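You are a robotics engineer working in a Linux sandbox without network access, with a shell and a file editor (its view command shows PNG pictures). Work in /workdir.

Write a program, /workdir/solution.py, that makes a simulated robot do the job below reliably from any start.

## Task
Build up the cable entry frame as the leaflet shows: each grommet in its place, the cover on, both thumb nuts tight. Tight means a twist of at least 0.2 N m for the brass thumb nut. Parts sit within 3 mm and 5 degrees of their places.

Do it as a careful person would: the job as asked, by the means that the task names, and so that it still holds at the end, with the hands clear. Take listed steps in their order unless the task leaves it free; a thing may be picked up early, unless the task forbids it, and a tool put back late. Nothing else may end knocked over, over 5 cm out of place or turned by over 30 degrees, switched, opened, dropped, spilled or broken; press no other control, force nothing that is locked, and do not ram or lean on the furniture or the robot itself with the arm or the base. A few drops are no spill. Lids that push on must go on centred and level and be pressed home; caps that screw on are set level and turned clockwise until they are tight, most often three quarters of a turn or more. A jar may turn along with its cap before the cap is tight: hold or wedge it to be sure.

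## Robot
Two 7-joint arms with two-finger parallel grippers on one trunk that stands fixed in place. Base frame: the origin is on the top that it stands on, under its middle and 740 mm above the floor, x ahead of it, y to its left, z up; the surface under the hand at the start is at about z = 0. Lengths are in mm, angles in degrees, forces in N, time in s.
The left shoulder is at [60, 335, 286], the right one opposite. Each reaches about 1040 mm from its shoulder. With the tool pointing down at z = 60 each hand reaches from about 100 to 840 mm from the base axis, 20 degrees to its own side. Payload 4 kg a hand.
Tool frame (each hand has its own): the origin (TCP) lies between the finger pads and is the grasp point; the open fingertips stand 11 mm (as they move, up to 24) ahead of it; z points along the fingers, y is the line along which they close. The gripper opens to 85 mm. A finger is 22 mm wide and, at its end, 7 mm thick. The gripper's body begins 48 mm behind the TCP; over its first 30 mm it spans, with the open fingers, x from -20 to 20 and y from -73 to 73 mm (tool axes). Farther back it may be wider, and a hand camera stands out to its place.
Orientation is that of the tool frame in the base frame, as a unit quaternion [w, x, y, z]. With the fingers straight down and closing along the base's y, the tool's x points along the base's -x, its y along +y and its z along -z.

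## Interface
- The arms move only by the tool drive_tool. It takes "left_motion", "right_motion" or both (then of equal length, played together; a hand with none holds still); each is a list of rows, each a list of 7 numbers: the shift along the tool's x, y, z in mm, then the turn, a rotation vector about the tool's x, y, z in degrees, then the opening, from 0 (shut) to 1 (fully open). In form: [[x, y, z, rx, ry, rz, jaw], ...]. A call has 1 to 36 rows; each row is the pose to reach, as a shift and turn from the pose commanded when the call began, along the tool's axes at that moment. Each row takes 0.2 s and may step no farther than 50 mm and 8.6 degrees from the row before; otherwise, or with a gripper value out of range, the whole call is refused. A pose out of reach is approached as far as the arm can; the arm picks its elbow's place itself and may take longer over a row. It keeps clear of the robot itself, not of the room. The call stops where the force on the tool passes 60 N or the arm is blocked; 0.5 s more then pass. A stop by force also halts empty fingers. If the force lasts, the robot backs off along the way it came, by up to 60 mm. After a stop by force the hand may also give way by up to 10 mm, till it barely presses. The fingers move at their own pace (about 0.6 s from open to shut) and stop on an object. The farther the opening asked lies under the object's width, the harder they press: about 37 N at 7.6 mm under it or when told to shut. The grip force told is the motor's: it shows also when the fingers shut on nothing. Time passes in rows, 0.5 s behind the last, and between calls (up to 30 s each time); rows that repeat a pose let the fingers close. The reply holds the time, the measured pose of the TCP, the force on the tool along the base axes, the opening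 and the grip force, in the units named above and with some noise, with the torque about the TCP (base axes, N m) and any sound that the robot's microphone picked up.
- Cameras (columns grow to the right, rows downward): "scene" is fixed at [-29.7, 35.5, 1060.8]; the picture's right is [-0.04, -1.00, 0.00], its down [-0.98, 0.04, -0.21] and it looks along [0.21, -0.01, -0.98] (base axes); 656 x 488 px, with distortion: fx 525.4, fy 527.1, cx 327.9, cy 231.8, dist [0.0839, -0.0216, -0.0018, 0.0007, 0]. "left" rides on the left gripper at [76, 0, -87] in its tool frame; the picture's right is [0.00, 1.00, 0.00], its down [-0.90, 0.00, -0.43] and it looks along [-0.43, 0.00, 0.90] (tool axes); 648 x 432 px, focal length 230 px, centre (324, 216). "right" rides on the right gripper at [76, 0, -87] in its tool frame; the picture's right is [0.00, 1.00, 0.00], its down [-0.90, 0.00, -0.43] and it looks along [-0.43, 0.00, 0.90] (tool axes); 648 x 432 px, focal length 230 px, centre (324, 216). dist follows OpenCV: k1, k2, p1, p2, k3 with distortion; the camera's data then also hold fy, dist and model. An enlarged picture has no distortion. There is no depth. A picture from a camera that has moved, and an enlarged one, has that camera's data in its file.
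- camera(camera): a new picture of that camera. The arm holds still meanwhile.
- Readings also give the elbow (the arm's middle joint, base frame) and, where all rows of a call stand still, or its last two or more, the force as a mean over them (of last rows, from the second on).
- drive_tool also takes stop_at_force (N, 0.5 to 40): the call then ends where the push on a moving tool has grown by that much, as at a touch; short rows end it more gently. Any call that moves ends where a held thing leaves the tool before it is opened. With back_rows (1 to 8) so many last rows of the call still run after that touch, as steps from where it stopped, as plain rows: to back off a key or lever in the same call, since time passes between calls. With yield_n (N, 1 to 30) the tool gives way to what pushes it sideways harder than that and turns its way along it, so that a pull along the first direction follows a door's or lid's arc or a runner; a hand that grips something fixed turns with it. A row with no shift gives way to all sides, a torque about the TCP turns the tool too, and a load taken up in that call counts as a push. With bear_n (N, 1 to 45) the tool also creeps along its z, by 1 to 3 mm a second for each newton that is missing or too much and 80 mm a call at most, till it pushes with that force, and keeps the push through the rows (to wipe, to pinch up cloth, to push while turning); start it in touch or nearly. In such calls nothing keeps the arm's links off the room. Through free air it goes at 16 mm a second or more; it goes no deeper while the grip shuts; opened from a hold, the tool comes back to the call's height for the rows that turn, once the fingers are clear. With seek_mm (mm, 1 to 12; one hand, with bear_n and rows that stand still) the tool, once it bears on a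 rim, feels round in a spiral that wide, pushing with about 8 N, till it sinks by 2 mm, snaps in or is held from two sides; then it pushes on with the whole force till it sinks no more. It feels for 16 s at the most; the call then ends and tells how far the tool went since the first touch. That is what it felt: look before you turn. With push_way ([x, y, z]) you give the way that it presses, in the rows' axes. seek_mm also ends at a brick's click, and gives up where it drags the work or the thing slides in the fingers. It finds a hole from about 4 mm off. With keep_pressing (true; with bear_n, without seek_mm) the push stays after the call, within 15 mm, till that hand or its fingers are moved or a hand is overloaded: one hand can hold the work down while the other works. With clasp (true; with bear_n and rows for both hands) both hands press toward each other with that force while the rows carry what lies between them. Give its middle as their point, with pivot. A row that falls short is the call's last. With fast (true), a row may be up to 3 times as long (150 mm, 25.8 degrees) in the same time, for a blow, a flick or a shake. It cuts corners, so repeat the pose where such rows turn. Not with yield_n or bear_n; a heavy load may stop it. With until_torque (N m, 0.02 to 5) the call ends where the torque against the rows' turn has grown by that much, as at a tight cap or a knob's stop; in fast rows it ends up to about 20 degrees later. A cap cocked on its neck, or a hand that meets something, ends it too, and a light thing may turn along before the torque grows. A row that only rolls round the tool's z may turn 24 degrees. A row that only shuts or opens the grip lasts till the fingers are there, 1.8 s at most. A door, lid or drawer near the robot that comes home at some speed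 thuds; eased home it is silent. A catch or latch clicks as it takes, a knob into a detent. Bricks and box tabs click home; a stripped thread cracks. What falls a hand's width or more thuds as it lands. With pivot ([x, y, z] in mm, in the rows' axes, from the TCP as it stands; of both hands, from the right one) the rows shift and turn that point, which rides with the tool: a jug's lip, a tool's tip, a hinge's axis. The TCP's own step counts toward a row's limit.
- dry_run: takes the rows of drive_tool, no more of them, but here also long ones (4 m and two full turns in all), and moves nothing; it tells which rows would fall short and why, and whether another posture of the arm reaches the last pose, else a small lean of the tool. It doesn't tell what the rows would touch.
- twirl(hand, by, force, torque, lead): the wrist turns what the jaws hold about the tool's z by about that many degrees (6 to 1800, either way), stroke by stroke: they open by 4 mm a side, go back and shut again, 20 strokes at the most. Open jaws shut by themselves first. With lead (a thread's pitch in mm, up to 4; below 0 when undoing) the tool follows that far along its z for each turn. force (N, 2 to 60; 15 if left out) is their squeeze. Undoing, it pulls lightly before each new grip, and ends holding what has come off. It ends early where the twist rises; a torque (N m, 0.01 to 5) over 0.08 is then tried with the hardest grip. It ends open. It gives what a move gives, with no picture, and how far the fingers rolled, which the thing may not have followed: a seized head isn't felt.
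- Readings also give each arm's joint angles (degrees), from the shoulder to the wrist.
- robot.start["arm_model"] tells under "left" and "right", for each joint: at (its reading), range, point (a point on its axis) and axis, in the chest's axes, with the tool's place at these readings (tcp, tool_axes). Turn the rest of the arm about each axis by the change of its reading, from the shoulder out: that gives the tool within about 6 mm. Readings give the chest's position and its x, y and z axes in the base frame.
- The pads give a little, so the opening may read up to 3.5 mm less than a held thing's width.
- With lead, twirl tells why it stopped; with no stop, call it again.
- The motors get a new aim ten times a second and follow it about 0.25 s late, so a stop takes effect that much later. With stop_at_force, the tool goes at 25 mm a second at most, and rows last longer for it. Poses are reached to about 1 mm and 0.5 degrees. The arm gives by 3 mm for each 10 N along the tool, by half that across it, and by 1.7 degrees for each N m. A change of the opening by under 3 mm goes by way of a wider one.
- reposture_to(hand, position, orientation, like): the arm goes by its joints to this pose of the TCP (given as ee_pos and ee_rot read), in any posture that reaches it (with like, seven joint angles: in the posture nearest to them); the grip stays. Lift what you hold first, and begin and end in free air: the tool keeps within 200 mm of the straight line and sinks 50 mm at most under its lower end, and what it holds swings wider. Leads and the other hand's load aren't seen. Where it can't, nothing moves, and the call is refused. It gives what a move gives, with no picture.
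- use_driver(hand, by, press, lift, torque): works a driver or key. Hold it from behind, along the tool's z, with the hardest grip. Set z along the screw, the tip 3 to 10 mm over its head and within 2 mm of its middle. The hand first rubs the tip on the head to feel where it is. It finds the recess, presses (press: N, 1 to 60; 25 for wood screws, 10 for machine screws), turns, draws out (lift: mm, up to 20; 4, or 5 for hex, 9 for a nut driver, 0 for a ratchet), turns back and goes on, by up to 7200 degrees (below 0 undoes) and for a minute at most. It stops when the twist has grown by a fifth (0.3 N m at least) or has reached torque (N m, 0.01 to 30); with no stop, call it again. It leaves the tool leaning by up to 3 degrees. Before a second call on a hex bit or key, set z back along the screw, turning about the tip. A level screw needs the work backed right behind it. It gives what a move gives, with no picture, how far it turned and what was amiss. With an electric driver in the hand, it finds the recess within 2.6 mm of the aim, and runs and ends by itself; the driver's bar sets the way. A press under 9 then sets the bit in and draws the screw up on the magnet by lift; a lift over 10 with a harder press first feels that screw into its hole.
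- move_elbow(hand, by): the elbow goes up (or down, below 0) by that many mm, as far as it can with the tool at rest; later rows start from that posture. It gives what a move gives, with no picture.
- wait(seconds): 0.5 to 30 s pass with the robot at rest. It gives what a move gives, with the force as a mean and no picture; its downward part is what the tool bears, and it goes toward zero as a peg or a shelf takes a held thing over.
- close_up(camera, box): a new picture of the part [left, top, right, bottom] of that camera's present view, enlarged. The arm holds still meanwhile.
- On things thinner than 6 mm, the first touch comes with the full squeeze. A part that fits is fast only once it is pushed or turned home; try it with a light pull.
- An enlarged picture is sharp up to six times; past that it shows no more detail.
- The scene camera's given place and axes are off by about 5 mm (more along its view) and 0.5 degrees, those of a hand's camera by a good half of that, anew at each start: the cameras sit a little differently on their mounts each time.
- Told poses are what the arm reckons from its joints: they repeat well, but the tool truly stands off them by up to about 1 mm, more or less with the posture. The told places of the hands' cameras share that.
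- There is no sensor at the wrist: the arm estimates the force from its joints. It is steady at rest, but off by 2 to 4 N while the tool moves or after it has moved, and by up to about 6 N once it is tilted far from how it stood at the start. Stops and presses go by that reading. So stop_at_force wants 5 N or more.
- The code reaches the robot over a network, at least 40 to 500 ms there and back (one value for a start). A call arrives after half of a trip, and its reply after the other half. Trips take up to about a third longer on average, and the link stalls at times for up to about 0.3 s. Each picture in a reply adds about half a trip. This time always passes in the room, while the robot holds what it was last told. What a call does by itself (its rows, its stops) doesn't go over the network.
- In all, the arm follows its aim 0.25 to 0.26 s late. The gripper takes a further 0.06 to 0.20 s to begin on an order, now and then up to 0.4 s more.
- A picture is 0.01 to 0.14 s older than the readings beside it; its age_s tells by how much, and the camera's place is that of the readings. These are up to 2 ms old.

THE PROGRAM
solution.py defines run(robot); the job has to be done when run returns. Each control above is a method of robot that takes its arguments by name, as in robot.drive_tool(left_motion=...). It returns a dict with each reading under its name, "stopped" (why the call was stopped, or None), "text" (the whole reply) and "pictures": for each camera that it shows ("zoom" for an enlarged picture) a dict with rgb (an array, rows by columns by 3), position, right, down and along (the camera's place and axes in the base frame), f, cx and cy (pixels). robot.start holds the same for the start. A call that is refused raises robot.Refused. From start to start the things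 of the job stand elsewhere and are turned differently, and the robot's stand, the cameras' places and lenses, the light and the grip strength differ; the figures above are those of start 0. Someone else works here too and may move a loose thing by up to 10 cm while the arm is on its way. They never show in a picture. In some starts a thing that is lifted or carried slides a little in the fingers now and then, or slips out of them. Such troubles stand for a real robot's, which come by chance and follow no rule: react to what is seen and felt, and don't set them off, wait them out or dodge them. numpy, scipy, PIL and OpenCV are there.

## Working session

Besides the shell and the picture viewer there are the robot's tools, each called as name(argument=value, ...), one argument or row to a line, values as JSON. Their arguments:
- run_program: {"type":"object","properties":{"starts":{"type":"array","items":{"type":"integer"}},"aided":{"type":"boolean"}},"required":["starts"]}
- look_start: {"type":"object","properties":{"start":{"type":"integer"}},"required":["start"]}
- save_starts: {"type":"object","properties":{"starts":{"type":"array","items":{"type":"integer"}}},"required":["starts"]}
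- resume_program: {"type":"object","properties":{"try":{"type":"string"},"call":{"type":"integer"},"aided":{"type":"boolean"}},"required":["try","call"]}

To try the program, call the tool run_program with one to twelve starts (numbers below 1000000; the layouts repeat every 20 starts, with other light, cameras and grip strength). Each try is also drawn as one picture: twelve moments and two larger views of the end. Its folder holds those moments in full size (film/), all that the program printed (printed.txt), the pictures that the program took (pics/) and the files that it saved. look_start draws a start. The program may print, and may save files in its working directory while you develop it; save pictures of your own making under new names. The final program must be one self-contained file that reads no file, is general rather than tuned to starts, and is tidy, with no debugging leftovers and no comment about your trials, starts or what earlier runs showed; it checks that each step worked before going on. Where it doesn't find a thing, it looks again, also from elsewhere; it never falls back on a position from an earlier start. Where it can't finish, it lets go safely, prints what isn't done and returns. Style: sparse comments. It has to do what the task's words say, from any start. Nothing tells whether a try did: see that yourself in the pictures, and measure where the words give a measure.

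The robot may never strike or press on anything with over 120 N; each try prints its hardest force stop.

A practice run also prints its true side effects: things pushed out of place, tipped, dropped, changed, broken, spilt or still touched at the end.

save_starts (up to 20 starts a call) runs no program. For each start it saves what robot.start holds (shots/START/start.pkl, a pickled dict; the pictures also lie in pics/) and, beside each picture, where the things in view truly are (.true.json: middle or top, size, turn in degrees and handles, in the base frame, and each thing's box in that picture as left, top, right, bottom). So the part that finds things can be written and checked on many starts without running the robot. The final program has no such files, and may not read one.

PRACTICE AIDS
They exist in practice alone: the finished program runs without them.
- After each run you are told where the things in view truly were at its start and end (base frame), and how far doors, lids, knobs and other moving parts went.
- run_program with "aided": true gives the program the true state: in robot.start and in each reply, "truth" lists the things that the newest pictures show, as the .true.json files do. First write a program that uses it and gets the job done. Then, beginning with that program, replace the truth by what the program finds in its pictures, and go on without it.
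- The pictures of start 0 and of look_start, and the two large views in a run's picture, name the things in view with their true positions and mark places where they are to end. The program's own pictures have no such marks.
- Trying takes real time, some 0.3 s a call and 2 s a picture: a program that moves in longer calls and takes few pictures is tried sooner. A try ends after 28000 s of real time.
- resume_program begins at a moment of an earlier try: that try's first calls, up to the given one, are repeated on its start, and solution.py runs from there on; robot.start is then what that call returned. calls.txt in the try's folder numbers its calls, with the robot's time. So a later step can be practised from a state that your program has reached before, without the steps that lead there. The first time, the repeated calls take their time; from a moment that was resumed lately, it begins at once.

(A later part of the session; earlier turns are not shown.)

run_program(
  starts=[0,3,7,12],
)

```text
start 0: the program ran to its end; ended at 1059 s after 415 calls; force stops 0; side effects: none; picture: runs/012_start0/film.png
truly, at the start (base frame, mm): grey grommet middle [416.0, -6.0, 12.0], turned -115.0 degrees; blue grommet middle [438.0, 371.0, 12.0], turned -111.0 degrees; black grommet middle [400.0, 114.0, 12.0], turned -34.0 degrees; grey grommet middle [159.0, 37.0, 12.0], turned 43.0 degrees; red grommet middle [230.0, 71.0, 12.0], turned 86.0 degrees; green grommet middle [205.0, 213.0, 12.0], turned -19.0 degrees; red grommet middle [167.0, 98.0, 12.0], turned 165.0 degrees; grey grommet middle [386.0, 454.0, 12.0], turned 87.0 degrees; blue grommet middle [218.0, 124.0, 12.0], turned 89.0 degrees; black grommet middle [141.0, -108.0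, 12.0], turned 157.0 degrees; frame cover middle [570.0, 321.0, 7.0], turned 163.0 degrees; brass thumb nut middle [403.0, 47.0, 8.0], turned 91.0 degrees; brass thumb nut middle [261.0, -142.0, 12.0], turned -108.0 degrees; leaflet middle [556.0, 36.0, 133.0], turned -89.0 degrees; white parts tray middle [318.0, -189.0, 6.0], turned -90.0 degrees; white parts tray middle [310.0, 325.0, 6.0], turned -90.0 degrees
truly, at the end (base frame, mm): grey grommet middle [310.0, 142.0, 44.0], turned -90.0 degrees; blue grommet middle [310.0, 64.0, 67.0], turned 90.0 degrees; black grommet middle [310.0, 90.0, 44.0], turned -90.0 degrees; grey grommet middle [310.0, 64.0, 44.0], turned 90.0 degrees; red grommet middle [310.0, 38.0, 44.0], turned -90.0 degrees; green grommet middle [310.0, 142.0, 67.0], turned -90.0 degrees; red grommet middle [310.0, 116.0, 67.0], turned 89.0 degrees; grey grommet middle [310.0, 90.0, 67.0], turned 90.0 degrees; blue grommet middle [310.0, 116.0, 44.0], turned 90.0 degrees; black grommet middle [310.0, 38.0, 67.0], turned 90.0 degrees; frame cover middle [310.0, 89.0, 85.0], turned 90.0 degrees; brass thumb nut middle [310.0, 165.0, 99.0], turned -115.0 degrees; brass thumb nut middle [310.0, 15.0, 99.0], turned 104.0 degrees; white parts tray middle [310.0, 325.0, 6.0], turned -90.0 degrees; notebook middle [605.0, 510.0, 7.0], turned 6.0 degrees; clear cover middle [340.0, -840.0, 23.0], turned -90.0 degrees
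The leaflet shows, from the mark on: bottom row grey blue black grey red - top row green red grey blue black
Looking again: the blue grommet is not where it was seen
Done: all grommets are in place, the cover is on and both nuts are tight.
t 1059 cpu 80 looks 73

start 3: the program ran to its end; ended at 855 s after 343 calls; force stops 0; side effects: none; picture: runs/012_start3/film.png
truly, at the start (base frame, mm): grey grommet middle [208.0, -126.0, 12.0], turned 4.0 degrees; blue grommet middle [173.0, -49.0, 12.0], turned -125.0 degrees; black grommet middle [437.0, -19.0, 12.0], turned 69.0 degrees; grey grommet middle [230.0, 335.0, 16.0], turned -150.0 degrees; red grommet middle [421.0, 103.0, 12.0], turned 15.0 degrees; green grommet middle [248.0, 270.0, 16.0], turned -128.0 degrees; red grommet middle [340.0, 137.0, 12.0], turned -161.0 degrees; grey grommet middle [184.0, 115.0, 12.0], turned 111.0 degrees; blue grommet middle [238.0, -40.0, 12.0], turned -3.0 degrees; black grommet middle [418.0, 36.0, 12.0], turned 95.0 degrees; frame cover middle [431.0, 341.0, 7.0], turned -97.0 degrees; brass thumb nut middle [425.0, -209.0, 8.0], turned -150.0 degrees; brass thumb nut middle [357.0, -415.0, 8.0], turned -81.0 degrees; leaflet middle [572.0, -69.0, 133.0], turned -92.0 degrees; white parts tray middle [310.0, -245.0, 6.0], turned -90.0 degrees; white parts tray middle [280.0, 273.0, 6.0], turned -89.0 degrees
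truly, at the end (base frame, mm): grey grommet middle [310.0, 42.0, 44.0], turned -90.0 degrees; blue grommet middle [310.0, -36.0, 67.0], turned -90.0 degrees; black grommet middle [310.0, -62.0, 67.0], turned 90.0 degrees; grey grommet middle [310.0, -10.0, 67.0], turned -90.0 degrees; red grommet middle [310.0, 16.0, 67.0], turned 90.0 degrees; green grommet middle [310.0, 42.0, 67.0], turned -90.0 degrees; red grommet middle [310.0, -62.0, 44.0], turned 90.0 degrees; grey grommet middle [310.0, -36.0, 44.0], turned 90.0 degrees; blue grommet middle [310.0, 16.0, 44.0], turned -90.0 degrees; black grommet middle [310.0, -10.0, 44.0], turned 90.0 degrees; frame cover middle [310.0, -10.0, 85.0], turned -90.0 degrees; brass thumb nut middle [310.0, -85.0, 99.0], turned 65.0 degrees; brass thumb nut middle [310.0, 65.0, 99.0], turned -177.0 degrees; white parts tray middle [280.0, 273.0, 6.0], turned -89.0 degrees; white parts tray middle [310.0, -245.0, 6.0], turned -90.0 degrees
The leaflet shows, from the mark on: bottom row grey blue black grey red - top row green red grey blue black
Looking again: there is no room to take: cover
Done: all grommets are in place, the cover is on and both nuts are tight.
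t 855 cpu 60 looks 62

start 7: the program ran to its end; ended at 539 s after 216 calls; force stops 0; side effects: none; picture: runs/012_start7/film.png
truly, at the start (base frame, mm): grey grommet middle [322.0, -50.0, 12.0], turned 87.0 degrees; blue grommet middle [368.0, 86.0, 12.0], turned 9.0 degrees; black grommet middle [187.0, 379.0, 12.0], turned -59.0 degrees; grey grommet middle [363.0, 21.0, 12.0], turned 64.0 degrees; red grommet middle [368.0, -297.0, 12.0], turned -88.0 degrees; green grommet middle [370.0, -76.0, 12.0], turned 179.0 degrees; red grommet middle [221.0, 190.0, 16.0], turned -115.0 degrees; grey grommet middle [65.0, 139.0, 12.0], turned -7.0 degrees; blue grommet middle [159.0, -47.0, 12.0], turned -27.0 degrees; black grommet middle [171.0, 42.0, 12.0], turned 123.0 degrees; frame cover middle [397.0, 251.0, 7.0], turned 103.0 degrees; brass thumb nut middle [304.0, 32.0, 9.0], turned -166.0 degrees; brass thumb nut middle [138.0, -206.0, 8.0], turned 9.0 degrees; leaflet middle [530.0, -100.0, 133.0], turned -95.0 degrees; white parts tray middle [263.0, 216.0, 6.0], turned -100.0 degrees; white parts tray middle [260.0, -245.0, 6.0], turned -90.0 degrees
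truly, at the end (base frame, mm): grey grommet middle [323.0, -34.0, 12.0], turned 87.0 degrees; blue grommet middle [260.0, -36.0, 67.0], turned 90.0 degrees; black grommet middle [187.0, 379.0, 12.0], turned -59.0 degrees; grey grommet middle [260.0, 42.0, 44.0], turned 90.0 degrees; red grommet middle [260.0, -62.0, 44.0], turned -90.0 degrees; green grommet middle [260.0, 42.0, 67.0], turned -90.0 degrees; red grommet middle [260.0, 16.0, 67.0], turned -90.0 degrees; grey grommet middle [260.0, -36.0, 44.0], turned -90.0 degrees; blue grommet middle [260.0, 16.0, 44.0], turned -90.0 degrees; black grommet middle [260.0, -10.0, 44.0], turned 90.0 degrees; frame cover middle [397.0, 251.0, 7.0], turned 103.0 degrees; brass thumb nut middle [304.0, 32.0, 9.0], turned -166.0 degrees; brass thumb nut middle [138.0, -206.0, 8.0], turned 9.0 degrees; notebook middle [555.0, 410.0, 7.0], turned 6.0 degrees; white parts tray middle [260.0, -245.0, 6.0], turned -90.0 degrees; white parts tray middle [263.0, 216.0, 6.0], turned -100.0 degrees
The leaflet shows, from the mark on: bottom row grey blue black grey red - top row green red grey blue black
Looking again: there is no free spot for the grey grommet
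Looking again: there is no free spot for the grey grommet
Looking again: there is no free spot for the grey grommet
Looking again: there is no free spot for the grey grommet
Looking again: there is no free spot for the grey grommet
Looking again: there is no free spot for the grey grommet
Looking again: there is no free spot for the grey grommet
Looking again: there is no free spot for the grey grommet
Looking again: there is no free spot for the grey grommet
Looking again: there is no free spot for the grey grommet
Looking again: there is no free spot for the grey grommet
Looking again: there is no free spot for the grey grommet
Looking again: there is no free spot for the grey grommet
The hands are not clear: there is no free spot for the grey grommet
Not done, still to be fitted: grey grommet, black grommet, cover, nut, nut
t 539 cpu 239 looks 54

start 12: the program ran to its end; ended at 782 s after 238 calls; force stops 0; side effects: none; picture: runs/012_start12/film.png
truly, at the start (base frame, mm): grey grommet middle [351.0, 32.0, 12.0], turned 162.0 degrees; blue grommet middle [143.0, -140.0, 12.0], turned -53.0 degrees; black grommet middle [381.0, 361.0, 12.0], turned 59.0 degrees; grey grommet middle [49.0, 246.0, 12.0], turned -156.0 degrees; red grommet middle [465.0, -273.0, 12.0], turned 148.0 degrees; green grommet middle [380.0, 141.0, 12.0], turned -59.0 degrees; red grommet middle [423.0, 85.0, 12.0], turned -133.0 degrees; grey grommet middle [172.0, -65.0, 12.0], turned -95.0 degrees; blue grommet middle [363.0, 97.0, 12.0], turned -89.0 degrees; black grommet middle [374.0, -328.0, 12.0], turned 163.0 degrees; frame cover middle [315.0, 436.0, 7.0], turned -8.0 degrees; brass thumb nut middle [168.0, 8.0, 8.0], turned -153.0 degrees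; brass thumb nut middle [306.0, 81.0, 9.0], turned -43.0 degrees; white parts tray middle [260.0, 275.0, 6.0], turned -90.0 degrees; leaflet middle [561.0, -23.0, 133.0], turned -92.0 degrees; white parts tray middle [260.0, -195.0, 6.0], turned -90.0 degrees
truly, at the end (base frame, mm): grey grommet middle [260.0, 92.0, 44.0], turned 90.0 degrees; blue grommet middle [260.0, 14.0, 67.0], turned -90.0 degrees; black grommet middle [260.0, -12.0, 67.0], turned 90.0 degrees; grey grommet middle [49.0, 246.0, 12.0], turned -156.0 degrees; red grommet middle [432.0, -296.0, 10.0], turned 165.0 degrees; green grommet middle [260.0, 92.0, 67.0], turned -90.0 degrees; red grommet middle [260.0, -12.0, 44.0], turned -90.0 degrees; grey grommet middle [260.0, 14.0, 44.0], turned -90.0 degrees; blue grommet middle [260.0, 66.0, 44.0], turned -90.0 degrees; black grommet middle [260.0, 40.0, 44.0], turned -90.0 degrees; frame cover middle [315.0, 436.0, 7.0], turned -8.0 degrees; brass thumb nut middle [168.0, 8.0, 8.0], turned -153.0 degrees; brass thumb nut middle [306.0, 81.0, 9.0], turned -43.0 degrees; white parts tray middle [260.0, 275.0, 6.0], turned -90.0 degrees; notebook middle [555.0, 460.0, 7.0], turned 6.0 degrees
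The leaflet shows, from the mark on: bottom row grey blue black grey red - top row green red grey blue black
Looking again: there is no free spot for the red grommet
Looking again: there is no free spot for the red grommet
Looking again: there is no free spot for the red grommet
Looking again: there is no free spot for the red grommet
Looking again: there is no free spot for the red grommet
Looking again: there is no free spot for the red grommet
Looking again: there is no free spot for the red grommet
Looking again: there is no free spot for the red grommet
Looking again: there is no free spot for the red grommet
Looking again: there is no free spot for the red grommet
Looking again: there is no free spot for the red grommet
Looking again: there is no free spot for the red grommet
Looking again: there is no free spot for the red grommet
The hands are not clear: there is no free spot for the red grommet
Not done, still to be fitted: red grommet, grey grommet, cover, nut, nut
t 781 cpu 416 looks 55
```

```bash
cd /workdir; grep -n "put_down" runs/012_start7/log.txt | head -2; awk '/put_down/{c++} c==1' runs/012_start7/log.txt | head -14 | cut -c1-330; grep -B14 -m1 "put_down" runs/012_start7/log.txt | cut -c1-220;  echo; grep -B14 -A8 -m1 "put_down" runs/012_start12/log.txt | cut -c1-260
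```

```text
346: 316.4    39 > put_down ()
352: 316.4    54 > put_down ()
 316.4    39 > put_down ()
 316.4    39   look 39 right f920
 316.4    39   = in_hand 1.00
 316.4    39   = measure_load [ 0.3 -0.  19.1] lean [-0.1  0. ]
 316.4    54 PRINT Looking again: there is no free spot for the grey grommet
 316.4    54 > clear_hand ()
 301.8    37   = plan (12.93, <grasp right [[322.  -51.2  30.1] h176.8 [-1.8  1.4]] w25 j39 direct=False>)
 301.8    37   = plan (15.44, <grasp right [[191.  369.5  28.1] h-59.4 [ 2.2 31.1]] w20 j34 direct=False>)
 301.8    37   = choose (<grey [322.5 -50.6  11.2] yaw86.8 z[0.03, -0.03, 1.0] s0.63>, <grey [ 0.   0.  66.5] yaw0.0 z[0.0, 0.0, 1.0] s1.00>)
 301.8    38   = plan (12.93, <grasp right [[322.  -51.2  30.1] h176.8 [-1.8  1.4]] w25 j39 direct=False>)
 308.1    38   = follow right 17 [[322.1 -51.5  75.2] h176.9 [-2.   1.3]] err[ 0.1 -0.3  0.1] F[ 1.2 -2.8  0.4] o39.1 q7 -55.7   
 308.1    38   look 38 right f1182
 308.1    38     recognise (0.99, < [321.8 -50.1  12.4] yaw86.6 z[0.0, -0.0, 1.0] s1.00>)
 308.1    38   = look_again <grey [321.8 -50.1  12.4] yaw86.6 z[0.0, -0.0, 1.0] s1.00>
 308.1    39   = plan (12.81, <grasp right [[321.8 -50.1  31.4] h176.6 [-0.  0.]] w25 j39 direct=False>)
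 308.1    39 > take (<grasp right [[321.8 -50.1  31.4] h176.6 [-0.  0.]] w25 j39 direct=False>, <grey [321.8 -50.1  12.4] yaw86.6 z[0.0, -0.0, 1.0] s1.00>)
 311.0    39   = follow right 2 [[322.  -50.3  66.5] h176.4 [ 0.  -0.1]] err[ 0.2 -0.2  0.1] F[ 0.8 -2.4  1.5] o39.1 q7 -56.4   
 313.4    39   = follow right 2 [[321.4 -50.1  31.3] h176.4 [ 0.  -0.1]] err[-0.4 -0.  -0.1] F[ 0.5 -2.6  1.7] o39.1 q7 -57.1   
 314.8    39   = follow right 2 [[321.6 -50.   31.4] h176.4 [ 0.  -0.1]] err[-0.   0.1  0.1] F[ 0.5 -2.2  1.6] o25.1 q7 -57.1   
 316.4    39   = follow right 4 [[321.6 -50.3  76.1] h176.4 [ 0.  -0.1]] err[-0.  -0.2 -0.3] F[ 2.2 -2.2  1.1] o25.1 q7 -56.0   
 316.4    39 > put_down ()

 359.5    38   = choose (<red [ 464.6 -273.1   11.4] yaw147.1 z[-0.03, 0.01, 1.0] s0.72>, <red [-26.    0.   66.5] yaw0.0 z[0.0, 0.0, 1.0] s1.00>)
 359.5    38   = plan (17.00, <grasp right [[ 459.2 -280.6   27.9] h-122.5 [ 1.5 29.3]] w25 j39 direct=False>)
 359.5    38 > park (left)
 366.8    38   = follow left 21 [[298.7 519.6 330.9] h90.2 [ 0.2 -0.3]] err[-1.3 -0.4  0.9] F[ 0.4 -1.1  0.2] o85.2 q7 125.7   
 372.0    38   = follow right 17 [[ 459.1 -280.2   72.8] h-122.4 [ 1.4 29.2]] err[-0.1  0.4 -0.1] F[ 0.5  1.1 -1.5] o39.6 q7 139.2   
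 372.0    38   look 39 right f1307
 372.0    39     recognise (0.90, < [ 465.  -273.    11.7] yaw148.0 z[-0.01, 0.0, 1.0] s1.00>)
 372.0    39   = look_again <red [ 465.  -273.    11.7] yaw148.0 z[-0.01, 0.0, 1.0] s1.00>
 372.0    39   = plan (15.46, <grasp right [[ 459.9 -280.9   28.1] h-121.9 [ 0.6 29.8]] w25 j39 direct=False>)
 372.0    39 > take (<grasp right [[ 459.9 -280.9   28.1] h-121.9 [ 0.6 29.8]] w25 j39 direct=False>, <red [ 465.  -273.    11.7] yaw148.0 z[-0.01, 0.0, 1.0] s1.00>)
 375.2    39   = follow right 2 [[ 459.9 -280.4   63.6] h-122.1 [ 0.7 29.7]] err[0.  0.5 0.5] F[ 0.6  2.1 -1.8] o39.6 q7 141.6   
 377.7    39   = follow right 2 [[ 460.1 -280.3   28.5] h-121.7 [ 0.5 30. ]] err[0.2 0.6 0.4] F[ 1.   1.9 -1.6] o39.6 q7 156.8   
 379.5    39   = follow right 2 [[ 460.1 -280.3   28.6] h-121.7 [ 0.5 30. ]] err[0.1 0.4 0.3] F[ 0.4  1.9 -1.2] o25.2 q7 156.8   
 381.2    39   = follow right 4 [[ 459.6 -280.9   73.6] h-121.7 [ 0.6 29.9]] err[-0.4 -0.4  0.2] F[ 0.3  1.4 -3.6] o25.2 q7 134.9   
 381.2    39 > put_down ()
 381.2    39   look 40 right f1013
 381.2    40   = in_hand 0.91
 381.2    40   = measure_load [-0.3  0.1 18.9] lean [28.8 -0. ]
 381.2    69 PRINT Looking again: there is no free spot for the red grommet
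 381.2    69 > clear_hand ()
 381.2    69 > put_down ()
 381.2    69   look 41 right f1013
 381.2    70   = in_hand 0.91
```

```bash
cd /workdir && sed -n 1,95p runs/012_start3/log.txt | cut -c1-200
```

```text
   3.9     0   = follow left 16 [[300.1 449.8 329.7] h90.0 [0.  0.2]] err[ 0.1 -0.2 -0.3] F[-2.1  1.7  0. ] o85.3 q7 117.9   
   5.2     0   = follow left 2 [[300.2 449.8 329.8] h90.0 [0.  0.2]] err[ 0.2 -0.1 -0.1] F[-2.   1.7 -0.1] o34.5 q7 117.9   
   5.2     0   look 0 left f842
   7.0     0   = follow left 2 [[300.1 449.8 329.7] h90.0 [0.  0.2]] err[-0.  -0.1 -0.1] F[-1.9  1.6 -0.2] o85.3 q7 117.9   
   7.0     0   look 1 left f417
   7.0     1   = find_mount 0.89
   7.0     1 > park (left)
   9.5     1   = follow left 6 [[299.3 520.4 329.9] h89.8 [-0.1 -0.1]] err[-0.7  0.4 -0.1] F[-1.2 -0.8  0.5] o85.3 q7 128.9   
  13.3     1   = follow right 16 [[ 299.9 -449.5  329.9] h-89.9 [0.1 0.1]] err[-0.1  0.5 -0.1] F[-0.2 -1.4 -0.4] o85.3 q7 118.3   
  14.9     1   = follow right 2 [[ 300.  -449.5  330. ] h-89.9 [ 0.2 -0. ]] err[0.  0.3 0. ] F[-0.2 -1.4 -0.4] o34.5 q7 118.3   
  14.9     1   look 2 right f842
  16.4     1   = follow right 2 [[ 299.9 -449.5  329.9] h-89.9 [ 0.2 -0. ]] err[-0.1  0.2 -0.1] F[-0.2 -1.6 -0.4] o85.3 q7 118.3   
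  16.4     1   look 3 right f417
  16.4     2   = find_mount 0.90
  16.4     2 > clear_hand ()
  16.4     2 > survey ()
  20.0     2   = follow right 11 [[ 299.8 -150.4  329.6] h-89.9 [ 0.2 -0. ]] err[-0.2 -0.4 -0.4] F[-0.5 -0.8 -0.3] o85.3 q7 54.0   
  20.0     2   look 4 right f492
  20.0     2   look 5 right f492
  23.1     2   = follow right 11 [[ 299.5 -450.3  330. ] h-89.9 [0.1 0.1]] err[-0.5 -0.3  0. ] F[-0.4 -1.8  0.5] o85.3 q7 118.1   
  23.1     2   look 6 right f492
  23.1     2   look 7 right f492
  23.1     2 > park (right)
  25.3     2   = follow right 6 [[ 300.1 -519.7  329.8] h-90.3 [-0.3 -0. ]] err[ 0.1  0.3 -0.2] F[ 1.  -0.6 -0.6] o85.3 q7 128.0   
  27.1     2   = follow left 6 [[299.8 450.4 329.8] h89.8 [-0.1 -0.1]] err[-0.2  0.4 -0.2] F[-1.   2.5 -0.1] o85.3 q7 117.6   
  27.1     2   look 8 left f496
  27.1     2   look 9 left f492
  30.3     2   = follow left 11 [[301.1 149.5 329.8] h90.1 [-0. -0.]] err[ 1.1 -0.5 -0.2] F[-1.9  1.3 -1.1] o85.3 q7 53.5   
  30.3     2   look 10 left f496
  30.3     2   look 11 left f492
  30.3     5     frame fit 0.72 < [309.8  -9.5  -0.2] yaw-90.5 z[-0.0, 0.0, 1.0] s1.00>
  30.3     5     frame fit 0.44 < [309.5 -43.8  -0.1] yaw-90.7 z[-0.0, 0.0, 1.0] s1.00>
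  30.3     5     frame fit 0.09 < [  65.  -570.9   -0.1] yaw-179.5 z[-0.0, -0.0, 1.0] s1.00>
  30.3     5     frame fit 0.35 < [310.3  38.2   0.1] yaw-90.1 z[0.0, 0.0, 1.0] s1.00>
  30.3    24   = survey < [309.8  -9.5  -0.2] yaw-90.5 z[-0.0, 0.0, 1.0] s1.00>
      < [572.1 -75.6   0. ] yaw-92.4 z[-0.0, -0.0, 1.0] s1.00>
      < [705.   0.   0.] yaw0.0 z[0.0, 0.0, 1.0] s1.00>
      < [282.2 274.1   0.1] yaw91.8 z[-0.0, 0.0, 1.0] s1.00>
      < [ 312.2 -244.6    0.1] yaw90.1 z[-0.0, -0.0, 1.0] s1.00>
      <cover [334.6   8.7  17.9] yaw89.6 z[0.0, 1.0, 0.05] s1.00>
      <nut [ 356.9 -414.4    7. ] yaw-0.0 z[0.0, 0.01, 1.0] s0.96>
      <nut [ 424.9 -208.7    7. ] yaw0.1 z[-0.02, 0.02, 1.0] s0.78>
      <black [437.8 -17.1  11.5] yaw67.7 z[-0.03, -0.01, 1.0] s0.76>
      <green [247.6 272.7  15.4] yaw54.3 z[-0.01, 0.01, 1.0] s0.72>
      <grey [ 206.9 -125.4   11.7] yaw4.2 z[0.01, 0.02, 1.0] s0.69>
      <blue [237.4 -39.8  11.7] yaw-2.4 z[0.01, -0.01, 1.0] s0.67>
      <black [418.3  38.   11.7] yaw94.9 z[-0.0, -0.0, 1.0] s0.67>
      <blue [171.7 -48.8  12.2] yaw55.3 z[-0.0, -0.01, 1.0] s0.66>
      <grey [183.5 116.9  11.8] yaw111.2 z[0.02, 0.02, 1.0] s0.64>
      <red [421.8 105.3  11.9] yaw15.1 z[0.01, 0.0, 1.0] s0.62>
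      <grey [228.6 336.3  15.5] yaw30.6 z[0.01, -0.01, 1.0] s0.62>
      <red [340.3 138.8  11.7] yaw18.9 z[0.01, 0.0, 1.0] s0.58>
      <green [553.9 303.8  11.5] yaw-0.0 z[0.02, 0.01, 1.0] s0.51>
      <nut [420.8 269.2   7.5] yaw0.0 z[0.0, 0.0, 1.0] s0.48>
      <nut [533.5 144.4  12.5] yaw-177.3 z[-0.0, 1.0, 0.0] s0.46>
      <grey [435.6 415.9  11.6] yaw80.5 z[-0.01, 0.04, 1.0] s0.45>
  56.9    24   = follow left 19 [[275.3  -8.7 159.6] h-0.2 [0.2 0.1]] err[ 0.6  0.6 -0.2] F[-1.4 -0.2  0.2] o85.3 q7 89.5   
  56.9    24   look 12 left f546
  56.9    24     frame fit 0.85 < [311.2  -9.2   0.3] yaw-90.0 z[0.0, 0.0, 1.0] s1.00>
  56.9    24   = shows_mark True
  61.8    24   = follow left 20 [[304.9 -35.3 329.9] h90.0 [ 0.2 -0.1]] err[ 1.1 -0.4 -0.3] F[-3.8  1.4 -1.3] o85.3 q7 20.7   
  61.8    24   look 13 left f662
  61.8    24 PRINT The leaflet shows, from the mark on: bottom row grey blue black grey red - top row green red grey blue black
  61.8    24   = plan (0.88, <grasp left [[237.2 -39.6  30.9] h177.6 [0.8 0.4]] w20 j34 direct=True>)
  61.8    24   = choose (<blue [237.4 -39.8  11.7] yaw-2.4 z[0.01, -0.01, 1.0] s0.67>, <blue [-26.    0.   43.5] yaw0.0 z[0.0, 0.0, 1.0] s1.00>)
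  61.8    24   = plan (0.88, <grasp left [[237.2 -39.6  30.9] h177.6 [0.8 0.4]] w20 j34 direct=True>)
  67.4    24   = follow left 21 [[237.8 -40.   76.1] h177.7 [0.9 0.4]] err[ 0.6 -0.4  0.2] F[-1.2  0.6  0.9] o34.5 q7 -78.7   
  67.4    24   look 14 left f1056
  67.4    25     recognise (0.95, < [239.  -39.7  12.3] yaw-2.9 z[-0.0, 0.0, 1.0] s1.00>)
  67.4    25   = look_again <blue [239.  -39.7  12.3] yaw-2.9 z[-0.0, 0.0, 1.0] s1.00>
  67.4    25   = plan (0.39, <grasp left [[239.  -39.7  31.5] h177.1 [-0.  -0.1]] w20 j34 direct=True>)
  67.4    25 > take (<grasp left [[239.  -39.7  31.5] h177.1 [-0.  -0.1]] w20 j34 direct=True>, <blue [239.  -39.7  12.3] yaw-2.9 z[-0.0, 0.0, 1.0] s1.00>)
  69.1    25   = follow left 2 [[239.5 -39.6  66. ] h177.3 [-0.2  0.1]] err[ 0.5  0.1 -0.5] F[-2.4 -0.3  0.9] o34.5 q7 -78.5   
  71.3    25   = follow left 2 [[238.6 -39.8  31.4] h177.1 [-0.2  0.1]] err[-0.4 -0.1 -0.1] F[-2.7  0.8  0.3] o34.5 q7 -80.1   
  72.7    25   = follow left 2 [[238.7 -39.8  31.5] h177.3 [0.3 0. ]] err[-0.2 -0.1  0.1] F[-2.3  0.9 -0.4] o20.0 q7 -79.9   
  74.0    25   = follow left 4 [[238.9 -40.2  76.9] h177.3 [0.3 0. ]] err[ 0.1 -0.4  0.4] F[-2.7  0.  -1.2] o20.0 q7 -77.3   
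  74.0    25 > insert (<blue [-26.    0.   43.5] yaw0.0 z[0.0, 0.0, 1.0] s1.00>)
  78.1    25   = follow left 17 [[311.3  17.2 134.5] h90.3 [ 0.3 -0. ]] err[ 0.4  0.  -0. ] F[-2.7 -0.6 -0.5] o20.0 q7 8.6   
  78.1    25   look 15 left f690
  78.1    25   = in_hand 0.99
  78.1    25   = measure_load [ 0.6 -0.  19.1] lean [0.  0.3]
  78.1    25     frame fit 0.86 < [311.   -8.9   0.5] yaw-90.0 z[0.0, 0.0, 1.0] s1.00>
  78.1    25   = measure_frame < [311.   -8.9   0.5] yaw-90.0 z[0.0, 0.0, 1.0] s1.00>
  79.5    25   = follow left 2 [[311.4  17.8 121.5] h90.3 [ 0.2 -0. ]] err[ 0.5  0.1 -0.1] F[-2.3 -0.7  0.5] o20.0 q7 7.5   
  80.5    25   = follow left 2 [[311.1  17.7 112.2] h90.3 [ 0.2 -0. ]] err[ 0.2 -0.  -0.4] F[-2.4 -0.8 -0.1] o20.0 q7 6.7   
  83.3    25   = follow left 3 [[311.2  16.9  63.3] h90.2 [ 0.2 -0.1]] err[ 0.3 -0.8  3.2] F[-2.7 -0.1  8.1] o20.0 q7 2.3   
  83.3    25   = insert True
  83.3    25 > release (65.30)
  84.9    25   = follow left 2 [[311.1  17.   63.3] h90.2 [ 0.2 -0. ]] err[-0.1  0.1  0. ] F[-1.8 -1.1 -0.5] o28.7 q7 2.3   
  86.3    25   = follow left 4 [[311.   18.1 125.6] h90.2 [ 0.2 -0. ]] err[-0.2  1.2 -3. ] F[-1.5  0.1 -0.8] o28.7 q7 8.4   
  86.3    25   look 16 left f1013
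  86.3    25     frame fit 0.92 < [310.7  -9.4   0.5] yaw-90.0 z[0.0, 0.0, 1.0] s1.00>
  86.3    25   = measure_frame < [310.7  -9.4   0.5] yaw-90.0 z[0.0, 0.0, 1.0] s1.00>
  86.3    25   = height_in_seat 1.17
  86.3    25   = plan (0.05, <grasp left [[418.2  38.   30.8] h94.9 [-0.2  0.1]] w20 j34 direct=True>)
```

```bash
cd /workdir && wc -l src/*.py dev/*.py && cat build.sh && cat src/00_head.py src/10_geom.py src/20_parts.py
```

```text
   14 src/00_head.py
  164 src/10_geom.py
   98 src/20_parts.py
  194 src/30_fit.py
  231 src/35_find.py
  145 src/40_arm.py
  189 src/50_plan.py
  384 src/60_job.py
   59 dev/base0.py
    8 dev/dbg.py
   26 dev/exp.py
   24 dev/exp2.py
   76 dev/lib.py
   96 dev/log.py
   23 dev/mont.py
   17 dev/tri.py
 1748 total
#!/bin/sh
cd /workdir; cat src/*.py "$@" > solution.py; python -m pyflakes solution.py 2>/dev/null; python -c "import ast;ast.parse(open('solution.py').read())"
"""Builds up the cable entry frame as its leaflet shows.

Lengths are in mm, angles in degrees; a pose is a 4 x 4 matrix in the base frame.
"""
import heapq
import itertools
from dataclasses import dataclass
from functools import lru_cache

import cv2
import numpy as np
from scipy import ndimage
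from scipy.spatial.transform import Rotation


# ---------------------------------------------------------------- poses and shapes

def pose(shift=(0, 0, 0), turn=(0, 0, 0)):
    T = np.eye(4)
    T[:3, :3] = Rotation.from_rotvec(np.asarray(turn, float), degrees=True).as_matrix()
    T[:3, 3] = shift
    return T


def at(x=0.0, y=0.0, z=0.0, yaw=0.0):
    return pose((x, y, z), (0, 0, yaw))


def inv(T):
    return np.linalg.inv(T)


def apply(T, points):
    return np.asarray(points, float) @ T[:3, :3].T + T[:3, 3]


def turn_of(T):
    return Rotation.from_matrix(T[:3, :3]).as_rotvec(degrees=True)


def yaw_of(T):
    return np.degrees(np.arctan2(T[1, 0], T[0, 0]))


def tilt_of(T):
    return np.degrees(np.arccos(min(1.0, abs(T[2, 2]))))


def norm(v):
    return np.linalg.norm(v, axis=-1)


def unit(v):
    return v / np.maximum(norm(v), 1e-9)[..., None]


def wrap(angle, period=360.0):
    return (angle + period / 2) % period - period / 2


class Solid:
    """A convex body through level rings of corners, lowest ring first."""

    def __init__(self, rings):
        v = np.asarray(rings, float)
        nxt = np.roll(v, -1, axis=1)
        sides = unit(np.cross(nxt[:-1] - v[:-1] + nxt[1:] - v[1:], v[1:] - v[:-1]))
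        cap = np.tile([0.0, 0.0, 1.0], (1, v.shape[1], 1))
        below, above = np.concatenate([-cap, sides]), np.concatenate([sides, cap])
        level = np.stack([v, nxt, below, above], axis=2)
        upright = np.stack([v[:-1], v[1:], sides, np.roll(sides, 1, axis=1)], axis=2)
        self.edges = np.concatenate([level.reshape(-1, 4, 3), upright.reshape(-1, 4, 3)])
        self.corners = v.reshape(-1, 3)
        normals = np.concatenate([sides.reshape(-1, 3), [[0, 0, -1], [0, 0, 1]]])
        self.normals = np.unique(normals.round(6), axis=0)
        self.offsets = (self.corners @ self.normals.T).max(axis=0)


def loft(*levels):
    """Levels are (z, x0, x1, y0, y1)."""
    rings = []
    for z, *span in sorted(levels):
        (x0, x1), (y0, y1) = sorted(span[:2]), sorted(span[2:])
        rings.append([(x0, y0, z), (x1, y0, z), (x1, y1, z), (x0, y1, z)])
    return Solid(rings)


def box(x0, x1, y0, y1, z0, z1):
    return loft((z0, x0, x1, y0, y1), (z1, x0, x1, y0, y1))


def lathe(x, *levels, sides=24):
    """Levels are (z, radius)."""
    a = np.arange(sides) * 2 * np.pi / sides
    return Solid([np.c_[x + r * np.cos(a), r * np.sin(a), np.full(sides, z)] for z, r in levels])


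class Shape:
    """Convex solids with points along their edges.

    Marks are drawn lines (ends, face normal); plain solids have no edges to look for.
    """

    def __init__(self, solids, marks=(), step=1.5, plain=()):
        bodies = [*solids, *plain]
        self.corners, self.normals, self.offsets = (np.concatenate([getattr(s, key) for s in bodies])
                                                    for key in ("corners", "normals", "offsets"))
        self.first = np.cumsum([0] + [len(s.offsets) for s in bodies[:-1]])
        self.low, self.high = self.corners.min(axis=0), self.corners.max(axis=0)
        drawn = np.reshape([(a, b, n, n) for a, b, n in marks], (-1, 4, 3))
        edges = np.concatenate([s.edges for s in solids] + [drawn])
        counts = np.maximum(1, np.round(norm(edges[:, 1] - edges[:, 0]) / step)).astype(int)
        index = np.repeat(np.arange(len(counts)), counts)
        share = np.concatenate([(np.arange(n) + 0.5) / n for n in counts])
        a, b, n1, n2 = edges[index].transpose(1, 0, 2)
        self.points, self.tangents, self.faces = a + (b - a) * share[:, None], unit(b - a), (n1, n2)
        is_mark = index >= len(counts) - len(drawn)
        self.crease = ((n1 * n2).sum(axis=1) < 0.88) | is_mark
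        beside = [self.distance(self.points + 0.1 * d) < 0 for d in (n1 - n2, n2 - n1, n1 + n2)]
        self.real = is_mark | ~(beside[0] | beside[1]) | (beside[2] & (beside[0] != beside[1]))
        self.skin = np.concatenate([self.corners, self.points[::max(1, round(4 / step))]])

    def distance(self, points):
        return np.maximum.reduceat(points @ self.normals.T - self.offsets, self.first, axis=-1).min(axis=-1)

    def gap(self, points, most):
        """The least distance of the points from the shape, if it is under most."""
        near = points[((points > self.low - most) & (points < self.high + most)).all(axis=1)]
        return self.distance(near).min(initial=most)

    def hides(self, eye, points, skin=0.05):
        start = self.normals @ eye - self.offsets + skin
        rate = (points - eye) @ self.normals.T
        t = -start / np.where(np.abs(rate) < 1e-9, 1e-9, rate)
        enter = np.maximum.reduceat(np.where(rate <= -1e-9, t, 0), self.first, axis=1)
        leave = np.minimum.reduceat(np.where(rate > -1e-9, t, 1), self.first, axis=1)
        return (np.maximum(enter, 0) < np.minimum(leave, 1)).any(axis=1)

    def seen_from(self, eye):
        front = [((eye - self.points) * n).sum(axis=1) > 0 for n in self.faces]
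        i = np.flatnonzero(self.real & ((front[0] != front[1]) | (front[0] & self.crease)))
        return i[~self.hides(eye, self.points[i])]


@dataclass(eq=False)
class Thing:
    shape: Shape
    pose: np.ndarray
    kind: str = ""
    support: float = 1.0

    @property
    def place(self):
        return self.pose[:3, 3]

    @property
    def corners(self):
        return apply(self.pose, self.shape.corners)

    def to(self, T):
        return Thing(self.shape, T, self.kind, self.support)

    def gap(self, other, most=30.0):
        T = inv(self.pose) @ other.pose
        corners = apply(T, other.shape.corners)
        if (corners.min(axis=0) > self.shape.high + most).any() or (corners.max(axis=0) < self.shape.low - most).any():
            return most
        most = self.shape.gap(apply(T, other.shape.skin), most)
        return other.shape.gap(apply(inv(T), self.shape.skin), max(most, 0.0)) if most > 0 else most


def circle(centre, radius, axis, sides=16):
    axis = np.asarray(axis, float)
    u = np.roll(np.abs(axis), 1)
    a = np.arange(sides + 1) * 2 * np.pi / sides
    p = np.asarray(centre) + radius * (np.outer(np.cos(a), u) + np.outer(np.sin(a), np.cross(axis, u)))
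    return [(p[k], p[k + 1], axis) for k in range(sides)]


# ---------------------------------------------------------------- what the things look like

PITCH, ROW, FLOOR, POST_TOP, STUD_X, STUD_TOP = 26.0, 23.0, 32.0, 78.5, 75.0, 98.8


def frame_shape():
    """The frame in its fixture: x along it, the orange mark at -x on the -y face."""
    def rib(x0, x1, cut0, cut1):
        return loft((FLOOR, x0, x1, -4, 4), (POST_TOP - 3, x0, x1, -4, 4),
                    (POST_TOP, x0 + cut0, x1 - cut1, -2.2, 2.2))

    solids = [box(-85, 85, -10, 10, 20, FLOOR), rib(-65.5, -63, 0, 1.25), rib(63, 65.5, 1.25, 0)]
    solids += [rib(k * PITCH - 2, k * PITCH + 2, 1.25, 1.25) for k in (-1.5, -0.5, 0.5, 1.5)]
    fixture = [box(-114, 114, -34, 34, 0, 7), box(-85, 85, -9.9, 9.9, 7, 20)]
    for s in (-1, 1):
        solids.append(box(s * 65.5, s * 85, -10, 10, FLOOR, POST_TOP))
        solids.append(lathe(s * STUD_X, (POST_TOP, 2.9), (STUD_TOP - 1, 2.9), (STUD_TOP, 2.1), sides=16))
        fixture.append(box(s * 85.1, s * 100, -15, 15, 7, 31))
    return Shape(solids, plain=fixture)


def grommet_shape():
    def block(x, y0, y1, cut):
        return loft(*[(z, -x + 1.2 * k, x - 1.2 * k, y0 + cut * k, y1 - cut * k)
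                      for z, k in ((-11.5, 1), (-10.3, 0), (10.3, 0), (11.5, 1))])

    return Shape([block(12.55, 4.4, 10, 1.2), block(12.55, -10, -4.4, 1.2), block(10.7, -7, 7, 0)], step=1.0)


FRAME = frame_shape()
GROMMET = grommet_shape()
COVER = Shape([box(-85, 85, -10, 10, -6.5, 6.5)],
              [m for x in (-STUD_X, STUD_X) for s in (-1, 1) for m in circle((x, 0, s * 6.5), 3.5, (0, 0, s))])
NUT = Shape([lathe(0, (-2.5, 12.5), (7.5, 12.5), sides=36), lathe(0, (-7.5, 8.25), (-2.5, 8.25))],
            [m for s in (-1, 1) for m in circle((0, 0, s * 7.5), 3.25, (0, 0, s))], step=1.0)


TRAY = Shape([box(-85, 85, s * 67, s * 70, 0, 11) for s in (-1, 1)]
             + [box(s * 82, s * 85, -70, 70, 0, 11) for s in (-1, 1)], step=3.0, plain=[box(-82, 82, -67, 67, 0, 4)])
LEAFLET = Shape([loft((2, -210, 210, -95.5, 40), (265, -210, 210, 44.3, 48))], step=4.0,
                plain=[loft((0, -208, 208, 0, 96.5), (262, -208, 208, 44.3, 48))])
SHEET = pose((0, -96.5, 0), (62, 0, 0))
ARM_BASE = Shape([lathe(0, (0, 50), (340, 50), sides=12)], step=8.0)
TRUNK = Shape([lathe(0, (0, 68), (50, 68), sides=12), lathe(0, (50, 55), (400, 55), sides=12)], step=8.0)
WALL = Shape([box(0, 100, -900, 900, 0, 700)], step=50.0)

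RESTS = {GROMMET: [(pose(), 180), (pose(turn=(90, 0, 0)), 180), (pose(turn=(0, 90, 0)), 180)],
         NUT: [(pose(), 0), (pose(turn=(180, 0, 0)), 0), (pose(turn=(90, 0, 0)), 360)],
         COVER: [(pose(), 180), (pose(turn=(90, 0, 0)), 180)]}

# Hues are log red less log green, and log green less log blue: of grey against the bench, of colours against grey.
NEUTRAL = np.array([0.105, 0.1])
TINTS = {"red": (0.9, 0.06), "green": (-0.62, 0.43), "blue": (-0.33, -0.46), "nut": (0.2, 0.82)}

# The drawing of the finished frame on the sheet, and the tones of its inks against the paper.
DRAWN_CELLS = np.array([(-68.6 + 20.1 * c, 60.8 + 18 * r - 2.55 * c, 0) for r in range(2) for c in range(5)])
DRAWN_MARK = (-86.0, 64.0, 0)
INKS = {"grey": (-0.76, -0.74, -0.72), "black": (-1.25, -1.23, -1.19), "blue": (-1.24, -1.06, -0.67),
        "red": (-0.57, -1.21, -1.2), "green": (-1.23, -0.82, -1.09), "mark": (-0.45, -0.91, -1.15)}


def tip_depth(opening):
    """How far the fingertips stand ahead of the TCP."""
    return np.sqrt(57.2 ** 2 - (opening / 2 - 5.45) ** 2) - 32.85


def pad_solids(opening):
    tip = tip_depth(opening)
    levels = [(tip - 37.35, 10.9)] + [(tip - 4.9 + 4.9 * np.sin(a), 6 + 4.9 * np.cos(a))
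                                      for a in np.linspace(0, np.pi / 2, 5)]
    return [loft(*[(z, -x, x, s * (opening / 2 + 0.1), s * (opening / 2 + 6.7)) for z, x in levels])
            for s in (-1, 1)]


def pads_shape(opening):
    tip, y = tip_depth(opening), opening / 2 + 1.6
    seams = [((10.9, s * y, tip - 37.35), (10.9, s * y, tip - 4.9), (1, 0, 0)) for s in (-1, 1)]
    backs = [box(-7.5, 7.5, s * (y + 5.2), s * (y + 12), tip - 45, tip - 7) for s in (-1, 1)]
    return Shape(pad_solids(opening), seams, step=1.0, plain=backs)


@lru_cache(None)
def hand_shape(opening):
    tip, y = tip_depth(opening), opening / 2
    solids = pad_solids(opening)
    for s in (-1, 1):
        solids.append(box(-8, 8, s * (y + 6), s * (y + 14), tip - 40, tip - 7))
        solids.append(loft((tip - 37.5, -13, 13, s * (y + 1), s * (y + 16)),
                           (tip - 49, -17, 17, s * (y + 0.5), s * (y + 35)), (-90, -20, 20, s * 5, s * 72)))
    solids += [box(-20, 20, -25, 25, -90, -50), lathe(0, (-200, 39), (-85, 39), sides=12),
               lathe(0, (-360, 52), (-200, 48), sides=12), box(-56, -30, -22, 22, -126, -82),
               box(38, 82, -50, 50, -185, -140)]
    return Shape(solids, step=6.0)


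LENS = Shape([box(38, 100, -20, 20, -130, -82)], step=6.0)
```

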